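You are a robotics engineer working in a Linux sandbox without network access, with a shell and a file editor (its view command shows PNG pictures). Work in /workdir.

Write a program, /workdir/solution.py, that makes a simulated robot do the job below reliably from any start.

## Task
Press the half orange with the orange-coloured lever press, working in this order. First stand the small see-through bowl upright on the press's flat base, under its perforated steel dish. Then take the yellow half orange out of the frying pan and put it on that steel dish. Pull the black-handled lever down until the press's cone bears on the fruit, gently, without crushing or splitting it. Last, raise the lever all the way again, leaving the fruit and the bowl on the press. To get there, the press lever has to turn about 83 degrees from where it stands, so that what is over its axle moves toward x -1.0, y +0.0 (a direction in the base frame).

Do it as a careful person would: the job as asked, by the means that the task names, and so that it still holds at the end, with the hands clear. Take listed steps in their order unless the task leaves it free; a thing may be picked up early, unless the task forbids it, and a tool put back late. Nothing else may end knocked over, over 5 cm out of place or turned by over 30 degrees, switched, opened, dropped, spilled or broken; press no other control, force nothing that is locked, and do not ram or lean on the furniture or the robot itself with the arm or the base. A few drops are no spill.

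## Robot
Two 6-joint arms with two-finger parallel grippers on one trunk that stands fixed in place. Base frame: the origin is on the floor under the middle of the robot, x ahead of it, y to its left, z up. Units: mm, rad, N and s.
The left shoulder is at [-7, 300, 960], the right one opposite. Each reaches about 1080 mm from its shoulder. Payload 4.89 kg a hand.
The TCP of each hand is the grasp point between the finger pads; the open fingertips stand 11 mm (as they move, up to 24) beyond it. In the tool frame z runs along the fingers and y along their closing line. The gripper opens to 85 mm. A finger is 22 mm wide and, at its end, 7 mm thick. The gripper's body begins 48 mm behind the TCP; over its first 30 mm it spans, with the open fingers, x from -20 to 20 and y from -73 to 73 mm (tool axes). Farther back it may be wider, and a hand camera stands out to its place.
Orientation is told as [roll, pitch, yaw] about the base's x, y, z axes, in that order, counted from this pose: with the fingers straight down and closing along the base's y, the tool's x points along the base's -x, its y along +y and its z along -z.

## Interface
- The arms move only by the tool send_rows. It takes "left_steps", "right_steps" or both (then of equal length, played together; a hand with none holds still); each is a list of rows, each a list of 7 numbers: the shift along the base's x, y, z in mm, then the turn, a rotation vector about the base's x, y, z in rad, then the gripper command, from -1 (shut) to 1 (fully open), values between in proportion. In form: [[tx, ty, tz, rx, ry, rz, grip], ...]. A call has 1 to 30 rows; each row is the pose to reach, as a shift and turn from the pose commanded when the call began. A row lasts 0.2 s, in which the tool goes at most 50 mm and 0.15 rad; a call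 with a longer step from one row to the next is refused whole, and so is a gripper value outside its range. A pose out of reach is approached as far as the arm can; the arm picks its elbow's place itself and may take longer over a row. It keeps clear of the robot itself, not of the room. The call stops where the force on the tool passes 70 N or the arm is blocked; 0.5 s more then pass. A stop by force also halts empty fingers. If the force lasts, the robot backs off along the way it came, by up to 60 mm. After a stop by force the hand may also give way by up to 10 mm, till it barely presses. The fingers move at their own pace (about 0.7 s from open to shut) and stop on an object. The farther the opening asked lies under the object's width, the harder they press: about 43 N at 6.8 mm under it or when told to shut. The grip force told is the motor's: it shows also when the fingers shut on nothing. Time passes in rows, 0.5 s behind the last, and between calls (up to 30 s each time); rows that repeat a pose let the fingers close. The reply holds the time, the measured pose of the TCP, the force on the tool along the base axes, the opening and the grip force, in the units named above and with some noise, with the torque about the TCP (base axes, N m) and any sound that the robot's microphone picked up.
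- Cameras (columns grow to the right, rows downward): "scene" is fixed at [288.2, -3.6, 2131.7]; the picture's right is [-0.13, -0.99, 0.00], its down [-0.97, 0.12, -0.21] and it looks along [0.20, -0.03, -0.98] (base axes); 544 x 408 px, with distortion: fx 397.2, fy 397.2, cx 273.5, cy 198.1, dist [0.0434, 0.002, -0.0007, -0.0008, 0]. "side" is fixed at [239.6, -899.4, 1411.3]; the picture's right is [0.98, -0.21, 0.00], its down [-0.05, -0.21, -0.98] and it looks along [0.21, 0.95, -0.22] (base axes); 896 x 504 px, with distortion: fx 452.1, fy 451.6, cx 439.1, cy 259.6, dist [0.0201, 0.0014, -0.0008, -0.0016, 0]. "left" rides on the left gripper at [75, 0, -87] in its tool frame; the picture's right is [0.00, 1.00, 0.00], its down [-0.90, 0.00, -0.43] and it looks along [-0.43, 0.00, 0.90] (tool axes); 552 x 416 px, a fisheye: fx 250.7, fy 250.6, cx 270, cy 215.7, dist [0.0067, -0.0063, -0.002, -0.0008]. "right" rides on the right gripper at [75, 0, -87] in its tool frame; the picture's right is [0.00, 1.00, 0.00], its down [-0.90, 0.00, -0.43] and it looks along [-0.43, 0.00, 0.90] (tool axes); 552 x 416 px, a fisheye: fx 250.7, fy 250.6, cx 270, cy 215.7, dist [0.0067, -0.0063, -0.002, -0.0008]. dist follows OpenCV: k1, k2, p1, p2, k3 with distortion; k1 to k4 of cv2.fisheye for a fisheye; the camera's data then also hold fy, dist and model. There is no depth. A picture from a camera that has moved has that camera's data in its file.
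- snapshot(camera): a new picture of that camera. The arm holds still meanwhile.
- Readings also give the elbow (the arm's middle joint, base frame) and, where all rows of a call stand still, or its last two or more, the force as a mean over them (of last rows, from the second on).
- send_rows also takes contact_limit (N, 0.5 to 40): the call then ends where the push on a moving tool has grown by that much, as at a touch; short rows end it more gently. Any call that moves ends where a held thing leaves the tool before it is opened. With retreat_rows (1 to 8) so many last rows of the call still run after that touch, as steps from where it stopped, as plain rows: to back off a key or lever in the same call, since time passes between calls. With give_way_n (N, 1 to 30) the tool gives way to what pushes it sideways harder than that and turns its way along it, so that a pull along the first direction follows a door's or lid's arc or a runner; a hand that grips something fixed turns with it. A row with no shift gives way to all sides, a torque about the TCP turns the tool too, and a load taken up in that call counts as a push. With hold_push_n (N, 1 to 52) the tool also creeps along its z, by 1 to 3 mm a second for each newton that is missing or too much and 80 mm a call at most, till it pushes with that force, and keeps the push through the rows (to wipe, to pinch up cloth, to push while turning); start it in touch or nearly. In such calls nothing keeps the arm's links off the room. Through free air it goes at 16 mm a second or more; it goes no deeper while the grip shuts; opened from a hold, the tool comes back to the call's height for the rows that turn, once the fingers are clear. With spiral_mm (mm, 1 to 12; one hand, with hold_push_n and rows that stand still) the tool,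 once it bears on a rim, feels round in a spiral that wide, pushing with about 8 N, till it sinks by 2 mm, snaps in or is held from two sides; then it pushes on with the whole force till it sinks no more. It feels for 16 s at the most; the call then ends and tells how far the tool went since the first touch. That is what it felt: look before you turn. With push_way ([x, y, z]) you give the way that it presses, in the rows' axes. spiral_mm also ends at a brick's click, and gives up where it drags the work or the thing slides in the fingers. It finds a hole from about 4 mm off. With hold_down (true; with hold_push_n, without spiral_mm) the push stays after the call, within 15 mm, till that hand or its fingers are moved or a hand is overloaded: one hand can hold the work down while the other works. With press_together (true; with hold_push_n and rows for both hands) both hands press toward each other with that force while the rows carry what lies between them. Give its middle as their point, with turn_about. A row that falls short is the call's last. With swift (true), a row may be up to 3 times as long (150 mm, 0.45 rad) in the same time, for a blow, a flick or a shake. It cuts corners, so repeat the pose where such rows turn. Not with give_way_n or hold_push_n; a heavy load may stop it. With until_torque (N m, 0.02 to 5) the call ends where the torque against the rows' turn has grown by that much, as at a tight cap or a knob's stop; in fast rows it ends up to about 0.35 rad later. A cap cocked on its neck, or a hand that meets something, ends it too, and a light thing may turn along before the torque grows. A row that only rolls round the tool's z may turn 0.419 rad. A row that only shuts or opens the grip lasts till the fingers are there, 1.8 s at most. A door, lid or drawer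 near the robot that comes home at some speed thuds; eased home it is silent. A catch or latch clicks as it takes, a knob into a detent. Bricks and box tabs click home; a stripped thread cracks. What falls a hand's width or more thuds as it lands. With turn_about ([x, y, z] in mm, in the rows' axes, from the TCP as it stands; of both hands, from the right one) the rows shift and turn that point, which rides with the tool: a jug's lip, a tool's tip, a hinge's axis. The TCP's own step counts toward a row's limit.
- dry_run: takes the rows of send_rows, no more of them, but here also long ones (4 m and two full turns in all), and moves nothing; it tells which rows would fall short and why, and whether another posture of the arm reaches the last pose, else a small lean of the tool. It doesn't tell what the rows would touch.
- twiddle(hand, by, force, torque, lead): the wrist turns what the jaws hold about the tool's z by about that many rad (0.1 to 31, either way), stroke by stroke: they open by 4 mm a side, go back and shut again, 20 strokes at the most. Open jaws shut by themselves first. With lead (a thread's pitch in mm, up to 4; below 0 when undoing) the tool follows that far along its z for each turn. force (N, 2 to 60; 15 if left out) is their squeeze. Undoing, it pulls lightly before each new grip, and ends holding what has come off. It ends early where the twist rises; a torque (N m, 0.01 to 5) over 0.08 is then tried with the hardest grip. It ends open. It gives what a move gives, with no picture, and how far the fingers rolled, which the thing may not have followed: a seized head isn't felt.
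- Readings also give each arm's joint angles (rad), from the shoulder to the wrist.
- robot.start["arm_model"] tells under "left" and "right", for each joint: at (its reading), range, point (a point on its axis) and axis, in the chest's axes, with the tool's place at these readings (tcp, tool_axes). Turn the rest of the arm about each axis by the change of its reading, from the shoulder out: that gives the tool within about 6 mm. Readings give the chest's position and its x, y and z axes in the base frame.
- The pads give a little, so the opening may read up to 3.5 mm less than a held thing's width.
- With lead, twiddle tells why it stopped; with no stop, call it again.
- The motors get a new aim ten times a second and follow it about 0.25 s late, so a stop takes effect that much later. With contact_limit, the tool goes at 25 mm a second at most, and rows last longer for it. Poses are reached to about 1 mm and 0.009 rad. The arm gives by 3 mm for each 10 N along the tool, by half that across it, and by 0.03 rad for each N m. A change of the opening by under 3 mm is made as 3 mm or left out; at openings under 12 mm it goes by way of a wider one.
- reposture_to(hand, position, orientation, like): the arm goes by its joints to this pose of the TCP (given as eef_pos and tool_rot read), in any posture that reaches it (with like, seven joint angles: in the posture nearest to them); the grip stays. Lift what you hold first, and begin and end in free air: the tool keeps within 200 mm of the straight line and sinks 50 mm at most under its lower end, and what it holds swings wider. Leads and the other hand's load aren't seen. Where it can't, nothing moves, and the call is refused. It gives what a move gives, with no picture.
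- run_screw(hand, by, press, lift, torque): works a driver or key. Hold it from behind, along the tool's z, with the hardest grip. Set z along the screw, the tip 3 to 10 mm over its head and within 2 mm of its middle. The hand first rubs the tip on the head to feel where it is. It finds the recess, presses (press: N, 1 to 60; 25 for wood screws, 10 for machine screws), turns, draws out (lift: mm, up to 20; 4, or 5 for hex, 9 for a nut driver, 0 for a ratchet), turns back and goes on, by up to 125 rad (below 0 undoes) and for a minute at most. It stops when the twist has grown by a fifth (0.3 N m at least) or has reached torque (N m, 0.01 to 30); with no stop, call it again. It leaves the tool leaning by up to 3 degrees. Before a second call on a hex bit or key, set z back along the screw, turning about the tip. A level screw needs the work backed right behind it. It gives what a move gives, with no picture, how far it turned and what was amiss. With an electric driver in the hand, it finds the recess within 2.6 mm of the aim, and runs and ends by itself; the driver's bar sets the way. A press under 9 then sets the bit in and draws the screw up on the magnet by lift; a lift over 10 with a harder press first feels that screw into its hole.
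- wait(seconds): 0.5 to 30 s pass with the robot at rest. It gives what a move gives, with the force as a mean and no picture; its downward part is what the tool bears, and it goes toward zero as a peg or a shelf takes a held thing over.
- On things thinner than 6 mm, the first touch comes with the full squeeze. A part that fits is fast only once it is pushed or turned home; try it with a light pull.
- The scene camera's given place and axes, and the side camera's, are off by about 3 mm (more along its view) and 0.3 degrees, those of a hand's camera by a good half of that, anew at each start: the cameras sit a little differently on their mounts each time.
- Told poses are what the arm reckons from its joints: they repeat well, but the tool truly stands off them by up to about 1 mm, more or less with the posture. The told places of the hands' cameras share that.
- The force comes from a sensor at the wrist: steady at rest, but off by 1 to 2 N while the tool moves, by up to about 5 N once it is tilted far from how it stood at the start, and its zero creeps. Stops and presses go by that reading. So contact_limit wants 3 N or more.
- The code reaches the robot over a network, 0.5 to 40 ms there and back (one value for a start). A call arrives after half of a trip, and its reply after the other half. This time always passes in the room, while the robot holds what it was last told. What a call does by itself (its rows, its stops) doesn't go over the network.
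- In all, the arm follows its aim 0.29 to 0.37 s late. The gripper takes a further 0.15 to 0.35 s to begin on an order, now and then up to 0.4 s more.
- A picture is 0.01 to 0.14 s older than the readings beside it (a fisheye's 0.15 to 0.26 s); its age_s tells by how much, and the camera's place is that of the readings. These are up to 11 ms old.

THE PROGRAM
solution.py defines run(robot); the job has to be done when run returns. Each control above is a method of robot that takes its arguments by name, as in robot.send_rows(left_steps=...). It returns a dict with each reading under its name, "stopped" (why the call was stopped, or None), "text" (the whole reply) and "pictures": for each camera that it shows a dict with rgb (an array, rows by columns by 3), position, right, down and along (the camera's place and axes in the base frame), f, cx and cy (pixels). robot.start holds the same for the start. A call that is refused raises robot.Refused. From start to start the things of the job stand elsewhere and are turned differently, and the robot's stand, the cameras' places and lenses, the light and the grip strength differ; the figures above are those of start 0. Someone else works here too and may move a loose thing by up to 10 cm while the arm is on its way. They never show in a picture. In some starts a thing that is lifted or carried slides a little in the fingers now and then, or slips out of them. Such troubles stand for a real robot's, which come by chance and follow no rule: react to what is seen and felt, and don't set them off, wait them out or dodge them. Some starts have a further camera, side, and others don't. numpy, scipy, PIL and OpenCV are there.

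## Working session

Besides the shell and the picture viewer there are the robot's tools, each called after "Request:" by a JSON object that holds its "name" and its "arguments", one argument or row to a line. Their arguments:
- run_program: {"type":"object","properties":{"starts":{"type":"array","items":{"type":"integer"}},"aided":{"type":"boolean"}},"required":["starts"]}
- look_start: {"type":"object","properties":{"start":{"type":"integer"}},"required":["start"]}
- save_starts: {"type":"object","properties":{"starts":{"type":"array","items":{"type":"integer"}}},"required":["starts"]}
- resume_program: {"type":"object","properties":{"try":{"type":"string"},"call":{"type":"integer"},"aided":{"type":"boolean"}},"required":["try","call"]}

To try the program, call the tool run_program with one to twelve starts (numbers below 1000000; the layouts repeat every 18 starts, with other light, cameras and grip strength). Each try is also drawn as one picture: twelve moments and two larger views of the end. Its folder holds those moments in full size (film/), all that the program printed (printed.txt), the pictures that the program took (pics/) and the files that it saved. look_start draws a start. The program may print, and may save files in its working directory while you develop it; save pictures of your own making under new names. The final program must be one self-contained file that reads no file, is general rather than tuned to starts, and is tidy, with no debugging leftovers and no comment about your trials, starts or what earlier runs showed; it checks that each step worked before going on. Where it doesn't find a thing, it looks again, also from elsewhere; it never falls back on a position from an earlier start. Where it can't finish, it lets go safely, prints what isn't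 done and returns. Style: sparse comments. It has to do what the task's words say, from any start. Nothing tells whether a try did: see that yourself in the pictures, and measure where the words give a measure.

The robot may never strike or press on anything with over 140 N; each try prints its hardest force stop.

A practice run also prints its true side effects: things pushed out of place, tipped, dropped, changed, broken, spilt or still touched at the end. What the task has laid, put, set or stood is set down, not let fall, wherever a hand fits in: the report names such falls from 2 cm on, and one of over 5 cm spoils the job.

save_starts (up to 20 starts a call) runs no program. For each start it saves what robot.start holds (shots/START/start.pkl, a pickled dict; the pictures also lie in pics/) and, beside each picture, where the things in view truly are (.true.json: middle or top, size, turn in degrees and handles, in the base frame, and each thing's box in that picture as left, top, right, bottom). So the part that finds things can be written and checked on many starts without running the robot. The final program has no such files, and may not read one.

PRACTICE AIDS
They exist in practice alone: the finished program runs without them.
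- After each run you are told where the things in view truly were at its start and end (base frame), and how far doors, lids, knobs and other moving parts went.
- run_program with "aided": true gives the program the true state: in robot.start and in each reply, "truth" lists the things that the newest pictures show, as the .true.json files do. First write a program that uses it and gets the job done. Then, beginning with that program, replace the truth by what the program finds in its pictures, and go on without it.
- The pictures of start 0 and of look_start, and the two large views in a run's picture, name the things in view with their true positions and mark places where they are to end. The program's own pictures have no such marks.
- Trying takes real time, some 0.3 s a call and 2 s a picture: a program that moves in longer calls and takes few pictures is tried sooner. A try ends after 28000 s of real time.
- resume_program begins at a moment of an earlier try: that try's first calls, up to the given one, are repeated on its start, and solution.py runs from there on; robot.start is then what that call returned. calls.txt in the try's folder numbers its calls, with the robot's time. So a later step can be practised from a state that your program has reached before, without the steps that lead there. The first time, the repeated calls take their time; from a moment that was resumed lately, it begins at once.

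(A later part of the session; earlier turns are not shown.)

View /workdir/v/a.jpg

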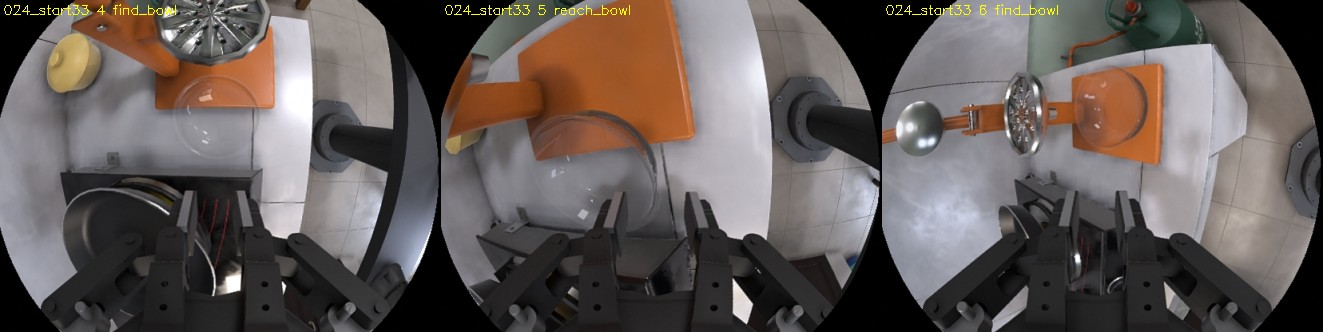

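```bash
cd /workdir; wc -l src/*.py; cat mk.sh; cat src/a_core.py
```

```text
  406 src/a_core.py
   83 src/b_view.py
  187 src/c_see.py
  465 src/d_job.py
 1141 total
#!/bin/bash
# mk.sh [dev parts...]  builds solution.py from src/ plus optional dev parts
cd /workdir; cat src/?_*.py > solution.py; for p in "$@"; do cat dev/$p.py >> solution.py; done
"""Presses a half orange: bowl under the dish, fruit on the dish, lever down and up again.

Lengths are in mm. Work is done in the press frame: origin on the counter under the
middle of the dish, x toward the press's column, z up. A pose is (position, axes).
"""
import contextlib
import itertools

import cv2
import numpy as np
from scipy import ndimage, optimize
from scipy.spatial.transform import Rotation

X, Y, Z = np.eye(3)
FINGERS_DOWN = np.diag([-1.0, 1.0, -1.0])
HAND_CAMERA = np.array([75.0, 0.0, -87.0])
TURN_MM = 200.0  # path length that counts as much as one radian

BASE_MIDDLE, BASE_HALF, BASE_TOP = np.array([13.5, 0.0, 8.3]), np.array([99.0, 73.5, 3.3]), 14.0
DISH_TOP, DISH_RADIUS = 172.0, 51.0
PIVOT = np.array([75.0, 0.0, 218.0])
LEVER_UP, LEVER_GRIP = np.radians(97.9), 230.0
BOWL_RADIUS, BOWL_FOOT, BOWL_HEIGHT = 61.0, 41.0, 47.0
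BOWL_BODY = ((58.3, 7.0), (53.0, 30.0), (39.5, 46.0))  # radius and depth under the rim
FRUIT_RADIUS = 34.0
STOVE_TOP, PAN_FLOOR, PAN_RIM, PAN_RADIUS = 84.0, 129.0, 170.0, 111.0
POT_RADIUS, POT_LID = 59.0, 67.0


class Unfinished(Exception):
    pass


# ---------------------------------------------------------------- geometry

def norm(v):
    return np.linalg.norm(v, axis=-1)


def unit(v):
    return v / norm(v)[..., None]


def heading(angle):
    angle = np.asarray(angle, float)
    return np.stack([np.cos(angle), np.sin(angle), np.zeros_like(angle)], -1)


def ring(count):
    return heading(np.linspace(0, 2 * np.pi, count, endpoint=False))


def turn(vector):
    vector = np.asarray(vector, float)
    return Rotation.from_rotvec(vector.reshape(-1, 3)).as_matrix().reshape(vector.shape + (3,))


def turn_between(a, b):
    change = b @ np.swapaxes(a, -1, -2)
    return Rotation.from_matrix(change.reshape(-1, 3, 3)).as_rotvec().reshape(change.shape[:-1])


def axes_from(z, x):
    z = unit(z)
    x = unit(x - z * np.sum(x * z, -1, keepdims=True))
    return np.stack([x, np.cross(z, x), z], -1)


def backed(pose, distance):
    return pose[0] - distance * pose[1][..., 2], pose[1]


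def raised(pose, height):
    return pose[0] + height * Z, pose[1]


def stack(poses):
    return np.array([p for p, _ in poses]), np.array([r for _, r in poses])


def pick(poses, index):
    return poses[0][index], poses[1][index]


def leg_lengths(path):
    p, r = path
    return np.hypot(norm(np.diff(p, axis=0)), TURN_MM * norm(turn_between(r[:-1], r[1:])))


def resample(path, step, pace=1.0):
    """Poses along a path, ends included, at most step * pace apart."""
    p, r = path
    along = np.r_[0, np.cumsum(leg_lengths(path) / pace + 1e-6)]
    at = np.interp(np.linspace(0, along[-1], int(along[-1] / step) + 2), along, np.arange(len(p)))
    i = np.minimum(at.astype(int), len(p) - 2)
    part = (at - i)[:, None]
    return p[i] + part * (p[i + 1] - p[i]), turn(part * turn_between(r[i], r[i + 1])) @ r[i]


class Frame:
    def __init__(self, origin=(0.0, 0.0, 0.0), yaw=0.0):
        self.origin, self.yaw, self.axes = np.array(origin, float), yaw, turn(yaw * Z)

    def to_base(self, points):
        return points @ self.axes.T + self.origin

    def from_base(self, points):
        return (points - self.origin) @ self.axes


def lever_line(angle):
    return np.array([-np.cos(angle), 0.0, np.sin(angle)])


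# ---------------------------------------------------------------- clearance

def box(low, high):
    middle, half = np.float32([np.add(high, low), np.subtract(high, low)])[..., None] / 2

    def distance(points):
        q = np.abs(points - middle) - half
        return np.sqrt((np.maximum(q, 0) ** 2).sum(0)) + np.minimum(q.max(0), 0)
    return distance


def rod(a, b, radius):
    a, span = np.float32([a, np.subtract(b, a)])[..., None]

    def distance(points):
        q = points - a
        q = q - span * np.clip((q * span).sum(0) / ((span ** 2).sum() + 1e-6), 0, 1)
        return np.sqrt((q * q).sum(0)) - radius
    return distance


def cone(foot, r0, r1, height, hollow=False):
    """An upright truncated cone, or only its wall."""
    foot = np.float32(foot)[:, None]

    def distance(points):
        x, y, z = points - foot
        r = np.sqrt(x * x + y * y)
        t = np.clip(((r - r0) * (r1 - r0) + z * height) / ((r1 - r0) ** 2 + height ** 2), 0, 1)
        d = (r - r0 - t * (r1 - r0)) ** 2 + (z - t * height) ** 2
        if hollow:
            return np.sqrt(d) - 2
        d = np.minimum(d, np.maximum(r - r0, 0) ** 2 + z * z)
        d = np.sqrt(np.minimum(d, np.maximum(r - r1, 0) ** 2 + (z - height) ** 2))
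        return np.where((z > 0) & (z < height) & (r < r0 + z * (r1 - r0) / height), -d, d)
    return distance


class Room:
    """The press, the kitchen's fixtures around it, and the loose things as last seen."""

    def __init__(self):
        self.solids = {
            "counter": [box((-130, -105, -900), (400, 2000, 0))],
            "wall": [box((345, -2000, -900), (900, 2000, 2000))],
            "cupboards": [box((30, -2000, 680), (400, 2000, 2000))],
            "stove": [box((-66, 171, -10), (295, 900, STOVE_TOP)), box((-35, 550, 0), (265, 850, 290))],
            "base": [box((-86, -74, -10), (113, 74, BASE_TOP))],
            "column": [box((68, -17, 0), (100, 17, 231)), box((45, -12, 147), (70, 12, 170))],
            "dish": [cone((0, 0, 137), 9, DISH_RADIUS, 28), cone((0, 0, 164), 52, 52, 10),
                     rod((0, 0, 132), (0, 0, 145), 8)],
        }
        self.pan = None
        self.set_lever(LEVER_UP)

    def set_lever(self, angle):
        line, across = lever_line(angle), lever_line(angle - np.pi / 2)
        pad = PIVOT + 76 * line + 10 * across
        self.solids["lever"] = [rod(PIVOT, PIVOT + 272 * line, 14), rod(pad - 18 * line, pad + 18 * line, 14),
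                                rod(pad - 18 * Y, pad + 18 * Y, 18)]

    def set_pan(self, rim):
        self.pan, floor = rim, rim - (PAN_RIM - PAN_FLOOR) * Z
        self.solids["pan"] = [cone(floor - 45 * Z, 95, 88, 45), cone(floor, 86, PAN_RADIUS, 41, hollow=True),
                              rod(rim + (-85, 70, -5), rim + (-205, 165, 10), 12)]

    def set_pan_anywhere(self):
        self.solids["pan"] = [box((-66, 160, 0), (295, 600, PAN_RIM + 20))]

    def set_pot(self, lid):
        self.solids["pot"] = [cone(lid - POT_LID * Z, 52, POT_RADIUS + 1, POT_LID), cone(lid, POT_RADIUS, 12, 30)]

    def set_bowl(self, rim):
        self.solids["bowl"] = [cone(rim - 35 * Z, 53, BOWL_RADIUS + 1, 35, hollow=True),
                               cone(rim - BOWL_HEIGHT * Z, BOWL_FOOT, 53, 12)]

    def set_fruit(self, face):
        self.solids["fruit"] = [rod(face, face, FRUIT_RADIUS)]

    def distance(self, points, skip=()):
        flat = np.ascontiguousarray(np.float32(points).reshape(-1, 3).T)
        nearest = np.full(flat.shape[1], 1e3, np.float32)
        for name, parts in self.solids.items():
            for part in parts if name not in skip else ():
                np.minimum(nearest, part(flat), out=nearest)
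        return nearest.reshape(points.shape[:-1])

    def in_sight(self, eye, points, skip=()):
        return self.distance(np.linspace(points, eye, 40)[2:], skip).min(0) > 2

    def floor(self, point):
        """The height of the top surface under a point."""
        x, y, z = point
        if self.pan is not None and norm((point - self.pan)[:2]) < PAN_RADIUS:
            return PAN_FLOOR
        if np.hypot(x, y) < DISH_RADIUS and z > DISH_TOP:
            return DISH_TOP
        if (np.abs(point - BASE_MIDDLE) < BASE_HALF)[:2].all():
            return BASE_TOP
        return STOVE_TOP if x > -66 and y > 171 else 0


def fingertip(width):
    return 24 - 13 * (width / 85) ** 2.5


def hand_balls(width):
    """Balls (x, y, z, radius) in the tool frame that cover the gripper and its camera."""
    tip = fingertip(width)
    balls = [(0, 0, z, 39) for z in range(-125, -290, -20)]
    for side in (-1, 1):
        root = np.array([side * (width / 2 + 14), tip - 44])
        knuckle = np.array([side * (48 + 0.16 * width), 0.12 * width - 72])
        for x in (-7, 7):
            balls += [(x, side * (width / 2 + 4), tip - back, 4) for back in (4, 14, 24, 34)]
            balls += [(x, *link, 10) for link in np.linspace(root, knuckle, 4)]
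        balls += [(0, 35 * side, -75, 20), (0, 12 * side, -66, 20), (86, 8 * side, -93, 14), (74, 8 * side, -101, 14),
                  (55, 5 * side, -112, 9), (-44, 8 * side, -87, 11), (-44, 8 * side, -106, 11)]
    return np.array(balls, float)


class Arm:
    """Closed-form posture of one arm, elbow up, from the robot's own arm model."""

    def __init__(self, start, name):
        model, chest = start["arm_model"][name], np.array(start["chest position"])
        point, axis = np.array(model["point"]) + chest, np.array(model["axis"])
        self.shoulder, self.limits = point[0], np.array(model["range"])[[3, 4, 6]]
        self.fore_offset, self.offset = (point[4:6] - point[0]) @ axis[1]
        self.upper, self.fore = norm(np.cross(point[[3, 4]] - point[[1, 3]], axis[1]))
        self.wrist = abs((point[6] - point[5]) @ axis[5])
        self.tool = (np.array(model["tcp"]) + chest - point[5]) @ np.array(model["tool_axes"][2])

    def posture(self, p, r):
        """Balls that cover forearm and wrist, and margins (mm) to the limits of reach."""
        def dot(a, b):
            return np.sum(a * b, -1)
        z, side = r[..., 2], np.sign(self.offset)
        centre = p - self.tool * z
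        reach = centre - self.shoulder
        radius = norm(reach[..., :2])
        swing = np.arctan2(reach[..., 1], reach[..., 0]) - np.arcsin(np.clip(self.offset / radius, -1, 1))
        ahead, across = heading(swing), heading(swing + np.pi / 2)
        link = unit(np.cross(z, across))
        bend = centre - self.wrist * link
        out, up = dot(bend - self.shoulder, ahead), (bend - self.shoulder)[..., 2]
        span = np.hypot(out, up)
        a, b = self.upper, self.fore
        lean = np.arctan2(out, up) - np.arccos(np.clip((span ** 2 + a * a - b * b) / (2 * span * a), -1, 1))
        fold = np.arccos(np.clip((span ** 2 - a * a - b * b) / (2 * a * b), -1, 1))
        pitch = lean + fold - np.arctan2(-link[..., 2], dot(link, ahead))
        middle = self.limits[1].mean()
        pitch = (pitch - middle + np.pi) % (2 * np.pi) + middle - np.pi
        roll = np.arctan2(dot(link, r[..., 1]), -dot(link, r[..., 0]))
        angles = [self.limits[0, 1] - fold, self.limits[1, 1] - pitch, pitch - self.limits[1, 0],
                  self.limits[2, 1] - np.abs(roll), np.arccos(np.abs(dot(z, across)) * 0.9999) - 0.25]
        margins = np.stack([TURN_MM * angle for angle in angles] + [a + b - span - 5, radius - 170], -1)
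        elbow = (self.shoulder + a * (ahead * np.sin(lean)[..., None] + Z * np.cos(lean)[..., None])
                 + self.fore_offset * across)
        inner = bend + (self.fore_offset - self.offset) * across
        links = [(elbow, inner), (inner - 22 * side * across, bend), (bend - 22 * link, centre)]
        balls = [u + t * (v - u) for (u, v), count in zip(links, (8, 4, 4)) for t in np.linspace(0, 1, count)]
        return np.stack(balls, -2), np.repeat([50.0, 44.0, 43.0], (8, 4, 4)), margins


# ---------------------------------------------------------------- motion

class Hand:
    def __init__(self, cell, name):
        self.cell, self.name, self.side = cell, name, 1 if name == "left" else -1
        self.arm = Arm(cell.reading, name)
        self.opening = min(self.read("width"), 85.0)
        self.load, self.load_width = np.zeros((0, 4)), None

    @contextlib.contextmanager
    def carrying(self, name, balls, width=None):
        """Counts a thing as part of the hand and not of the room."""
        solid = self.cell.room.solids.pop(name)
        self.load, self.load_width = balls, width
        try:
            yield
        finally:
            self.load, self.load_width = balls[:0], None
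            self.cell.room.solids[name] = solid

    def read(self, key):
        return self.cell.reading[f"{self.name}_{key}"]

    @property
    def pose(self):
        frame = self.cell.frame
        axes = Rotation.from_euler("xyz", self.read("tool_rot")).as_matrix() @ FINGERS_DOWN
        return frame.from_base(np.array(self.read("eef_pos"))), frame.axes.T @ axes

    @property
    def force(self):
        mean = self.cell.reading.get(f"{self.name}_mean force", self.read("contact_force"))
        return np.array(mean) @ self.cell.frame.axes

    def gaps(self, pose, width=None, skip=()):
        frame, (p, r) = self.cell.frame, pose
        balls = np.vstack([hand_balls(width or self.load_width or self.read("width")), self.load])
        links, radii, margins = self.arm.posture(frame.to_base(p), frame.axes @ r)
        points = np.concatenate([balls[:, :3] @ np.swapaxes(r, -1, -2) + p[..., None, :], frame.from_base(links)], -2)
        return self.cell.room.distance(points, skip) - np.r_[balls[:, 3], radii], margins

    def clearance(self, pose, width=None, skip=()):
        return np.concatenate(self.gaps(pose, width, skip), -1).min(-1)

    def relax(self, path, wish):
        """Bends a path away from obstacles and joint limits, keeping its ends."""
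        p, r = path
        probes = np.vstack([np.zeros(6), 0.5 * np.eye(6)])[:, None]
        legs = np.hstack([np.diff(p, axis=0), TURN_MM * turn_between(r[:-1], r[1:])])

        def bent(change):
            return p[1:-1] + change[..., :3], turn(change[..., 3:] / TURN_MM) @ r[1:-1]

        def cost(flat):
            change = flat.reshape(-1, 6)
            pose = bent(change + probes)
            depth = -np.concatenate(self.gaps(pose), -1) / 8
            costs = (np.exp(np.minimum(depth, 1)) * np.maximum(depth, 1)).sum(-1) + (wish(pose) if wish else 0)
            steps = legs + np.diff(np.pad(change, ((1, 1), (0, 0))), axis=0)
            slope = (costs[1:] - costs[0]).T / 0.5 - 0.006 * np.diff(steps, axis=0)
            return costs[0].sum() + 0.003 * np.sum(steps ** 2), slope.ravel()

        best = optimize.minimize(cost, np.zeros(6 * (len(p) - 2)), jac=True, method="L-BFGS-B",
                                 options={"maxfun": 90, "ftol": 1e-4})
        inner = bent(best.x.reshape(-1, 6))
        return np.vstack([p[:1], inner[0], p[-1:]]), np.vstack([r[:1], inner[1], r[-1:]])

    def plan(self, start, goal, via=(), wish=None):
        over = [raised(pose, max(300 - pose[0][2], 0)) for pose in (backed(start, 30), backed(goal, 30))]
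        hub = np.array([-140.0, 150.0 * self.side, 340.0]), FINGERS_DOWN
        best, most = None, -7.0
        for detour in (via, over, [over[0], hub, over[1]]):
            path = resample(stack([start, *detour, goal]), 18)
            if len(path[0]) > 2 and (wish or self.clearance(path).min() < 45):
                path = self.relax(path, wish)
            path = resample(path, 5)
            gap = self.clearance(path)
            slope = 0.6 * np.arange(len(gap)) - 2
            spare = np.min(gap - np.minimum(np.minimum(gap[0] + slope, gap[-1] + slope[::-1]), 9))
            if spare > most and gap[-1] > 0:
                best, most = path, spare
            if most >= 0:
                break
        return best

    def send(self, rows, **options):
        """Sends rows (shift and turn in the press frame); tells why they stopped, if they did."""
        rows = (np.reshape(rows, (-1, 2, 3)) @ self.cell.frame.axes.T).reshape(-1, 6)
        steps = [[*map(float, row), float(self.opening / 42.5 - 1)] for row in rows]
        self.cell.reading = self.cell.robot.send_rows(**{f"{self.name}_steps": steps}, **options)
        return self.cell.reading["stopped"]

    def play(self, path, step, touch=None, pace=1.0):
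        """Runs along a path that starts at the hand; True if it came to the end."""
        p, r = resample(path, step, pace)
        p, r = np.vstack([p, p[-1:]]), np.vstack([r, r[-1:]])
        options = {"contact_limit": touch} if touch else {}
        for first in range(0, len(p) - 2, 29):
            last = first + 30 + (first + 31 == len(p))
            rows = np.hstack([p[first + 1:last] - p[first], turn_between(r[first], r[first + 1:last])])
            if self.send(rows, **options):
                return False
        return True

    def slide(self, goal, step=5.0, touch=None):
        return self.play(stack([self.pose, goal]), step, touch)

    def follow(self, path):
        """Runs along a planned path, feeling its way where it is narrow."""
        near = ndimage.minimum_filter1d(self.gaps(path)[0].min(-1), 7)[1:] < 25
        near = ndimage.binary_closing(np.pad(near, 8, "edge"), np.ones(9))[8:-8]
        cuts = [0, *(np.flatnonzero(np.diff(near)) + 1), len(near)]
        for first, last in zip(cuts, cuts[1:]):
            part = tuple(np.concatenate([[now], rest[first + 1:last + 1]]) for now, rest in zip(self.pose, path))
            if not self.play(part, *((10, 10) if near[first] else (14 if len(self.load) else 28,))):
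                self.slide(pick(path, max(np.argmin(norm(path[0] - self.pose[0])) - 2, 0)))
                return False
        return norm(self.pose[0] - path[0][-1]) < 5

    def move(self, goal, via=(), wish=None):
        path = self.plan(self.pose, goal, via, wish)
        return path is not None and self.follow(path)

    def grip(self, width):
        self.opening = float(np.clip(width, 0, 85))
        if self.send(np.zeros((3, 6))):
            self.send(np.zeros((3, 6)))
```

```bash
cd /workdir; cat src/d_job.py | head -420
```

```text
# ---------------------------------------------------------------- the job

BOWL_PLACE = np.array([-6.0, 0.0, BASE_TOP + BOWL_HEIGHT])
FRUIT_PLACE = np.array([0.0, 0.0, DISH_TOP])
WALL_LEAN = np.radians(15)  # lean of the fingers at which the pinched bowl hangs level
PROP_TILT = np.radians(38)  # tilt of the fruit when it leans on the pan's wall
EDGE_GRIP = fingertip(64) + 0.7  # from the TCP to the cut face of a fruit that was pinched lying flat
FRUIT_PINCH, LEVER_PUSH = 11.0, 8.0  # N
REST = np.array([-120.0, 120.0, 330.0]), FINGERS_DOWN


def choices(*ranges):
    return np.array(list(itertools.product(*ranges)), float).T


def rim_grip(rim, azimuth, sway, side, lean):
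    azimuth, sway, side, lean = np.broadcast_arrays(azimuth, sway, side, lean)
    sway, side, lean = sway[..., None], side[..., None], lean[..., None]
    out, along = heading(azimuth), heading(azimuth + np.pi / 2)
    down = -out * np.sin(lean) - Z * np.cos(lean)
    return rim + (BOWL_RADIUS - 1) * out - 4 * Z, axes_from(down * np.cos(sway) - along * np.sin(sway), side * along)


def on_edge(spot, axes, tilt):
    """Tips a grip from above so that the fruit stands over a spot with its low edge just off the floor."""
    axes = turn(tilt * unit(np.cross(Z, axes[..., 0]))) @ axes
    return backed((spot + (FRUIT_RADIUS * np.sin(tilt) + 1) * Z, axes), EDGE_GRIP)


def handle_grip(angle):
    line, across = lever_line(angle), lever_line(angle - np.pi / 2)
    z = unit(-Y - 0.18 * across - 0.47 * line)
    return PIVOT + LEVER_GRIP * line + 3 * z, axes_from(z, -line)


class Cell:
    def __init__(self, robot):
        self.robot, self.reading = robot, robot.start
        self.frame, self.room = Frame(), Room()
        self.hand, self.helper = Hand(self, "left"), Hand(self, "right")

    def snap(self, camera):
        return View(self.robot.snapshot(camera=camera)["pictures"][camera], self.frame)

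    def look_at(self, target, size, distance, used, skip):
        """Takes a picture of a spot from a free place that is not near the used ones."""
        azimuth, rise, roll = choices(np.radians(range(0, 360, 30)), np.radians([30, 45, 60, 72, 84]),
                                      np.radians(range(0, 360, 45)))
        away = heading(azimuth) * np.cos(rise)[:, None] + Z * np.sin(rise)[:, None]
        eyes = target + distance * away
        axes = axes_from(-away, heading(roll)) @ turn(0.14 * Y)
        poses = eyes - axes @ HAND_CAMERA, axes
        sight = self.room.in_sight(eyes[::8, None], target + size * ring(12), skip).mean(-1).repeat(8)
        p, r = self.hand.pose
        travel = norm(poses[0] - p) + TURN_MM * norm(turn_between(r, axes))
        gap = self.hand.clearance(poses)
        score = 100 * sight + 25 * rise + 0.5 * np.minimum(gap, 45) - 0.04 * travel - 1e3 * (gap < 18)
        for eye in used:
            score -= 60 * np.exp(-(norm(eyes - eye) / 110) ** 2)
        for index in np.argsort(-score)[:4]:
            if gap[index] >= 18 and self.hand.move(pick(poses, index)):
                break
        return self.snap("left")

    def search(self, name, notice, spots, size, distance):
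        """Looks at one spot after another, each time from a new place, until the thing is noticed."""
        used = []
        for spot in spots:
            view = self.look_at(np.array(spot, float), size, distance, used, (name,))
            used.append(view.eye)
            if notice(view):
                return
        raise Unfinished(f"the {name} is not to be seen")


class Job(Cell):
    def __init__(self, robot):
        super().__init__(robot)
        self.bowl = self.fruit = self.dome = self.lever = None
        self.steps = {"stand the bowl under the dish": self.place_bowl,
                      "put the fruit on the dish": self.place_fruit,
                      "press the fruit and raise the lever": self.press,
                      "leave bowl and fruit on the press": self.check}

    def find_press(self):
        pictures = [picture for name, picture in self.robot.start["pictures"].items() if name != "side"]
        for shift in ((0, 120, 0), (0, -180, 0), (-80, 120, 0), None):
            frame = spot_press(pictures)
            if frame is not None:
                frame, share = fit_press(pictures, frame)
                if share > 0.25:
                    self.frame = frame
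                    return pictures
            if shift is None:
                raise Unfinished("the press is not to be seen")
            for hand in (self.hand, self.helper):
                hand.slide((hand.pose[0] + np.multiply(shift, (1, hand.side, 1)), hand.pose[1]), 20, touch=10)
            pictures = [self.snap(camera).picture for camera in ("scene", "left", "right")]

    def survey(self):
        pictures = self.find_press()
        self.room.set_pan_anywhere()
        self.helper.move((np.array([-40.0, -215.0, 215.0]), axes_from(Y, Z)),
                         via=[(np.array([-180.0, -200.0, 390.0]), FINGERS_DOWN)])
        pictures.append(self.snap("right").picture)
        self.hand.move((np.array([0.0, 140.0, 340.0]), turn(-0.3 * Y) @ FINGERS_DOWN))
        pictures.append(self.snap("left").picture)
        self.frame, share = fit_press([picture for picture in pictures if picture.get("model") == "fisheye"], self.frame)
        if share < 0.3:
            raise Unfinished("the press could not be measured")
        views = [View(picture, self.frame) for picture in pictures]
        lid = see_pot(views)
        if lid is not None:
            self.room.set_pot(lid)
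        if not self.notice_pan(views[-1]):
            self.search("pan", self.notice_pan, [(110, y, PAN_RIM) for y in (300, 250, 400)], PAN_RADIUS, 280)
        self.notice_bowl(views[-1])
        self.notice_fruit(views[-1])

    def notice_pan(self, view):
        rim = see_pan(view)
        if rim is not None:
            self.room.set_pan(rim)
        return rim is not None

    # ------------------------------------------------------------ bowl

    def notice_bowl(self, view):
        rim = see_bowl(view, self.room)
        if rim is not None:
            self.bowl = rim
            self.room.set_bowl(rim)
        return rim is not None

    def find_bowl(self):
        spots = [] if self.bowl is None else [self.bowl] * 2
        spots += [(x, y, BOWL_HEIGHT) for x, y in ((220, 80), (0, 40), (120, 100), (220, 80), (-20, 0))]
        self.search("bowl", self.notice_bowl, spots, BOWL_RADIUS, 290)

    def bowl_placed(self):
        return norm(self.bowl - BOWL_PLACE) < 20 and self.bowl[2] > BOWL_PLACE[2] - 1

    def bowl_route(self, option):
        """A path for the bowl from just above where it stands to just before its place, and the grip there."""
        hand, (azimuth, sway, side, _) = self.hand, option
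        p, r = rim_grip(self.bowl, azimuth, sway, side, WALL_LEAN)
        wall = np.vstack([(radius + 2) * ring(20) - (depth - 2) * Z for radius, depth in BOWL_BODY])
        rim, upright = (self.bowl - p) @ r, r[2]

        def level_and_low(pose):
            height = (pose[0] + pose[1] @ rim)[..., 2]
            return 12 * (1 - (pose[1] @ upright)[..., 2]) + 2e-5 * (height - 80) ** 2

        ends = np.radians(range(100, 231, 10))
        places = rim_grip(BOWL_PLACE + 6 * heading(ends), ends, sway, side, WALL_LEAN + 0.09)
        gap = hand.clearance(places, 8, ("base", "bowl"))
        end = np.argmax(gap - 4 * np.abs(ends - 2.8) - np.abs(ends - azimuth))
        place = pick(places, end)
        outside = place[0] + 28 * heading(ends[end]) + 16 * Z, place[1]
        turns = np.radians([165, 150, 145]) if azimuth > 1.7 else (azimuth, azimuth, (azimuth + ends[end]) / 2)
        via = [rim_grip(np.array(spot), angle, sway, side, WALL_LEAN)
               for spot, angle in zip([(140, 95, 140), (50, 95, 120), (-30, 60, 85)], turns) if spot[0] < self.bowl[0] - 30]
        load = np.c_[(self.bowl + wall - p) @ r, np.full(len(wall), 3.0)]
        with hand.carrying("bowl", load, 8):
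            path = hand.plan(raised(rim_grip(self.bowl, *option), 22), outside, via, level_and_low)
        return path and (path, place, load)

    def bowl_grips(self):
        options = choices(np.radians(range(-90, 270, 10)), np.radians(range(-20, 21, 5)), (1, -1), np.radians([11, 15]))
        grips = rim_grip(self.bowl, *options)
        gap = np.min([self.hand.clearance(backed(grips, back), 38, ("counter", "base", "bowl"))
                      for back in (0, 25, 50)], 0)
        azimuth, sway, side, lean = options
        score = np.minimum(gap, 28) - 20 * np.abs(sway + 0.1) - 25 * (WALL_LEAN - lean) + 3 * side - 5 * np.abs(azimuth - 2.8)
        score[gap < 4] = -np.inf
        for _ in range(5):
            best = np.argmax(score)
            if score[best] == -np.inf:
                return
            yield options[:, best]
            score[(np.abs(azimuth - azimuth[best]) < 0.3) & (side == side[best])] = -np.inf

    def reach_bowl(self):
        """Hovers over the rim and looks once more; gives the grip and the route if the bowl is still there."""
        for ceiling, option in itertools.product((170, 400), self.bowl_grips()):
            route = self.bowl_route(option)
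            if route and route[0][0][:, 2].max() < ceiling and self.hand.move(backed(rim_grip(self.bowl, *option), 50)):
                expected = self.bowl
                if self.notice_bowl(self.snap("left")) and norm(self.bowl - expected) < 8:
                    return rim_grip(self.bowl, *option), route
                break
        return None

    def take_bowl(self, grip):
        hand = self.hand
        if hand.play(stack([hand.pose, backed(grip, 35), grip]), 5, touch=4):
            hand.grip(0)
            if 3 < hand.read("width") < 16:
                return True
            hand.grip(38)
        hand.slide(backed(hand.pose, 45), touch=8)
        return False

    def carry_bowl(self, path, place, load):
        hand = self.hand
        with hand.carrying("bowl", load):
            return (hand.slide(pick(path, 0), touch=8) and hand.follow(path)
                    and hand.slide(raised(place, 3), step=3, touch=5))

    def release_bowl(self):
        hand = self.hand
        if hand.read("width") > 3:
            hand.slide(raised(hand.pose, 35 - hand.pose[0][2]), step=2, touch=3.5)
        hand.grip(24)
        p, r = hand.pose
        out = unit(r[:, 1] * (1, 1, 0)) * -np.sign(r[2, 1])
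        self.bowl = p - (BOWL_RADIUS - 1) * out + 4 * Z
        self.room.set_bowl(self.bowl)
        tipping = [turn(angle * np.cross(Z, out)) @ r for angle in (0.25, 0.4)]
        if not hand.move(backed((p + 22 * Z, tipping[1]), 45), via=[(p + 16 * Z + 2 * out, tipping[0])]):
            hand.slide(backed(hand.pose, 45), touch=6)
        self.bowl[2] = self.room.floor(self.bowl * (1, 1, 0)) + BOWL_HEIGHT

    def place_bowl(self):
        for _ in range(8):
            self.find_bowl()
            if self.bowl_placed():
                return
            self.hand.grip(38)
            reached = self.reach_bowl()
            if reached and self.take_bowl(reached[0]):
                try:
                    self.carry_bowl(*reached[1])
                finally:
                    self.release_bowl()
        raise Unfinished("the bowl could not be brought to its place")

    # ------------------------------------------------------------ fruit

    def notice_fruit(self, view):
        self.notice_pan(view)
        seen = see_fruit(view, self.room)
        if seen is not None:
            self.fruit, self.dome = seen
            self.room.set_fruit(self.fruit)
        return seen is not None

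    def find_fruit(self):
        pan = self.room.pan - 30 * Z
        spots = [] if self.fruit is None else [self.fruit + 15 * Z] * 2
        spots += [pan, pan, (0, 60, 60), (220, 80, 20), (0, 240, STOVE_TOP), FRUIT_PLACE + 15 * Z]
        self.search("fruit", self.notice_fruit, spots, FRUIT_RADIUS, 230)

    def fruit_placed(self):
        return norm(self.fruit - FRUIT_PLACE) < 8 and self.dome[2] > 0.95

    def flat_in_pan(self):
        return self.dome[2] > 0.99 and self.room.floor(self.fruit) == PAN_FLOOR

    def dome_grip(self, point, axis, width, propping=False):
        """The freest grip along a dome's axis with the fingers closing along a level line."""
        hand, axes = self.hand, axes_from(np.tile(-axis, (36, 1)), ring(36))
        grips = np.tile(point, (36, 1)), axes
        score = np.min([hand.clearance(backed(grips, back), width, ("fruit",)) for back in (12, 30, 50)], 0)
        score += np.minimum(hand.gaps(backed(grips, 40), width, ("fruit",))[0].min(-1), 30)
        if propping:
            middle = np.r_[self.room.pan[:2], PAN_FLOOR]
            gap = np.min([hand.clearance(on_edge(middle - reach * ring(36), axes, PROP_TILT), 64, ("fruit",))
                          for reach in (45, 66)], 0)
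            score += 3 * np.minimum(gap, 14)
        return pick(grips, np.argmax(score - 3 * norm(turn_between(FINGERS_DOWN, axes)) - 200 * np.abs(axes[:, 2, 1])))

    def pinch(self):
        """Closes on the fruit firmly enough to lift it and too lightly to hurt it."""
        hand, width = self.hand, 2 * FRUIT_RADIUS - 6.5
        for _ in range(5):
            hand.grip(width)
            force = hand.read("gripper_force")
            if abs(force - FRUIT_PINCH) < 2.5:
                return True
            hand.grip(width + 7)
            width += (force - FRUIT_PINCH) / 3
            if width < 2 * FRUIT_RADIUS - 11:
                break
        return False

    def holds_fruit(self):
        return self.hand.read("gripper_force") > 2

    def take_fruit(self):
        hand, expected = self.hand, self.fruit
        hand.grip(85)
        grip = self.dome_grip(self.fruit + fingertip(76) * self.dome, self.dome, 85, self.flat_in_pan())
        if not (hand.move(backed(grip, 45)) and self.notice_fruit(self.snap("left"))) or norm(self.fruit - expected) > 10:
            return False
        grip = self.fruit + fingertip(76) * self.dome, axes_from(-self.dome, grip[1][:, 0])
        if hand.play(stack([hand.pose, backed(grip, 30), backed(grip, 20)]), 5, touch=4):
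            hand.grip(76)
            hand.slide(backed(grip, -8), step=1, touch=3)
            if (hand.pose[0] - grip[0]) @ self.dome < 8:
                hand.slide(backed(hand.pose, fingertip(64) - fingertip(76) - 1))
                if self.pinch():
                    return True
        hand.grip(85)
        hand.slide(backed(hand.pose, 45), touch=8)
        return False

    def deepen_grip(self):
        """Lying flat, the fruit is only caught by its edge: lean it on the pan's wall and reach further round it."""
        hand = self.hand
        p, r = hand.pose
        face, out = p + EDGE_GRIP * r[:, 2], unit(-r[:, 0] * (1, 1, 0))
        middle = np.r_[self.room.pan[:2], face[2]]
        path = [on_edge(face + part * (middle + 66 * out - face), r, part * PROP_TILT) for part in np.linspace(0, 1, 5)]
        if not hand.play(stack([hand.pose, *path]), 6, touch=6):
            return False
        hand.slide(on_edge(middle + 84 * out, r, PROP_TILT), step=2, touch=4)
        free = hand.force[2]
        for _ in range(3):
            hand.slide(raised(hand.pose, -1.5))
            if hand.force[2] > free + 1.2:
                break
        hand.grip(2 * FRUIT_RADIUS + 1)
        hand.slide((hand.pose[0] + 2.5 * out - 8 * Z, hand.pose[1]), step=1, touch=4)
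        return self.pinch()

    def lift_fruit(self):
        p, r = self.hand.pose
        inward = -r[:, 2] * (1, 1, 0)
        level = p + 20 * Z + 90 * inward, axes_from(-Z, r[:, 0])
        return self.hand.play(stack([(p, r), (p + 6 * Z + 16 * inward, r), level]), 5, touch=6) and self.holds_fruit()

    def carry_fruit(self):
        hand = self.hand
        depth = fingertip(65) - 6
        place = self.dome_grip(FRUIT_PLACE + fingertip(65) * Z, Z, 72)
        over = raised(hand.pose, max(place[0][2] + 22 - hand.pose[0][2], 25))
        with hand.carrying("fruit", np.array([(*(26 * way[:2]), depth, 8) for way in ring(10)])):
            if not hand.move(raised(place, 14), [over], lambda pose: 12 * (1 + pose[1][..., 2, 2])):
                return False
        face = see_held_fruit(self.snap("left"), hand.pose[0] - depth * Z)
        if face is not None:
            hand.slide((hand.pose[0] + np.clip(FRUIT_PLACE - face, -8, 8) * (1, 1, 0), place[1]))
        return True

    def release_fruit(self):
        hand = self.hand
        p, r = hand.pose
        self.fruit = np.r_[p[:2], self.room.floor(p)]
        if self.holds_fruit():
            hand.slide(raised(hand.pose, self.fruit[2] + 6 - p[2]), step=1.5, touch=3)
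        hand.grip(76)
        hand.slide(backed(hand.pose, 38), touch=8)
        self.room.set_fruit(self.fruit)

    def place_fruit(self):
        for _ in range(10):
            self.find_fruit()
            if self.fruit_placed():
                return
            if self.take_fruit():
                try:
                    if (not self.flat_in_pan() or self.deepen_grip()) and self.lift_fruit():
                        self.carry_fruit()
                finally:
                    self.release_fruit()
        raise Unfinished("the fruit could not be brought to its place")

    # ------------------------------------------------------------ lever

    def find_lever(self):
        def notice(view):
            self.lever = see_lever(view)
            return self.lever is not None

        if not notice(self.snap("right")):
            self.search("lever", notice, [PIVOT + 120 * lever_line(angle) for angle in (1.5, 1.0, 0.4)], 40, 300)
        if abs(self.lever - LEVER_UP) < 0.05:
            self.lever = LEVER_UP
        self.room.set_lever(self.lever)

    def swing(self, angle, step, touch):
        arc = np.linspace(self.lever, angle, int(abs(angle - self.lever) / 0.03) + 2)
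        done = self.hand.play(stack([handle_grip(part) for part in arc]), step, touch)
        self.hand.grip(self.hand.opening)
        x, _, z = backed(self.hand.pose, 3)[0] - PIVOT
        self.lever = np.arctan2(z, -x)
        return done

    def take_lever(self):
        hand = self.hand
        self.find_lever()
        hand.grip(70)
        if not hand.move(backed(handle_grip(self.lever), 60)):
            return False
        if not hand.slide(handle_grip(self.lever), touch=5):
            hand.slide(backed(handle_grip(self.lever), 60), touch=8)
            return False
        hand.grip(34)
        return True

    def lower_lever(self):
        """Brings the cone down on the fruit and holds a light push on it."""
        hand = self.hand
        if not self.swing(np.radians(22), 10, 12):
            return False
        free = hand.force[2]
        for _ in range(20):
            push = hand.force[2] - free
            if push > LEVER_PUSH - 1:
                self.reading = self.robot.wait(seconds=2)
                return self.lever < np.radians(17)
            if push < 2 and self.lever > np.radians(13.5):
                self.swing(np.radians(4), 2, 4)
            else:
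                self.swing(self.lever - min((LEVER_PUSH - push) / 2.5, 1.5) / LEVER_GRIP, 2, None)
        return False
```

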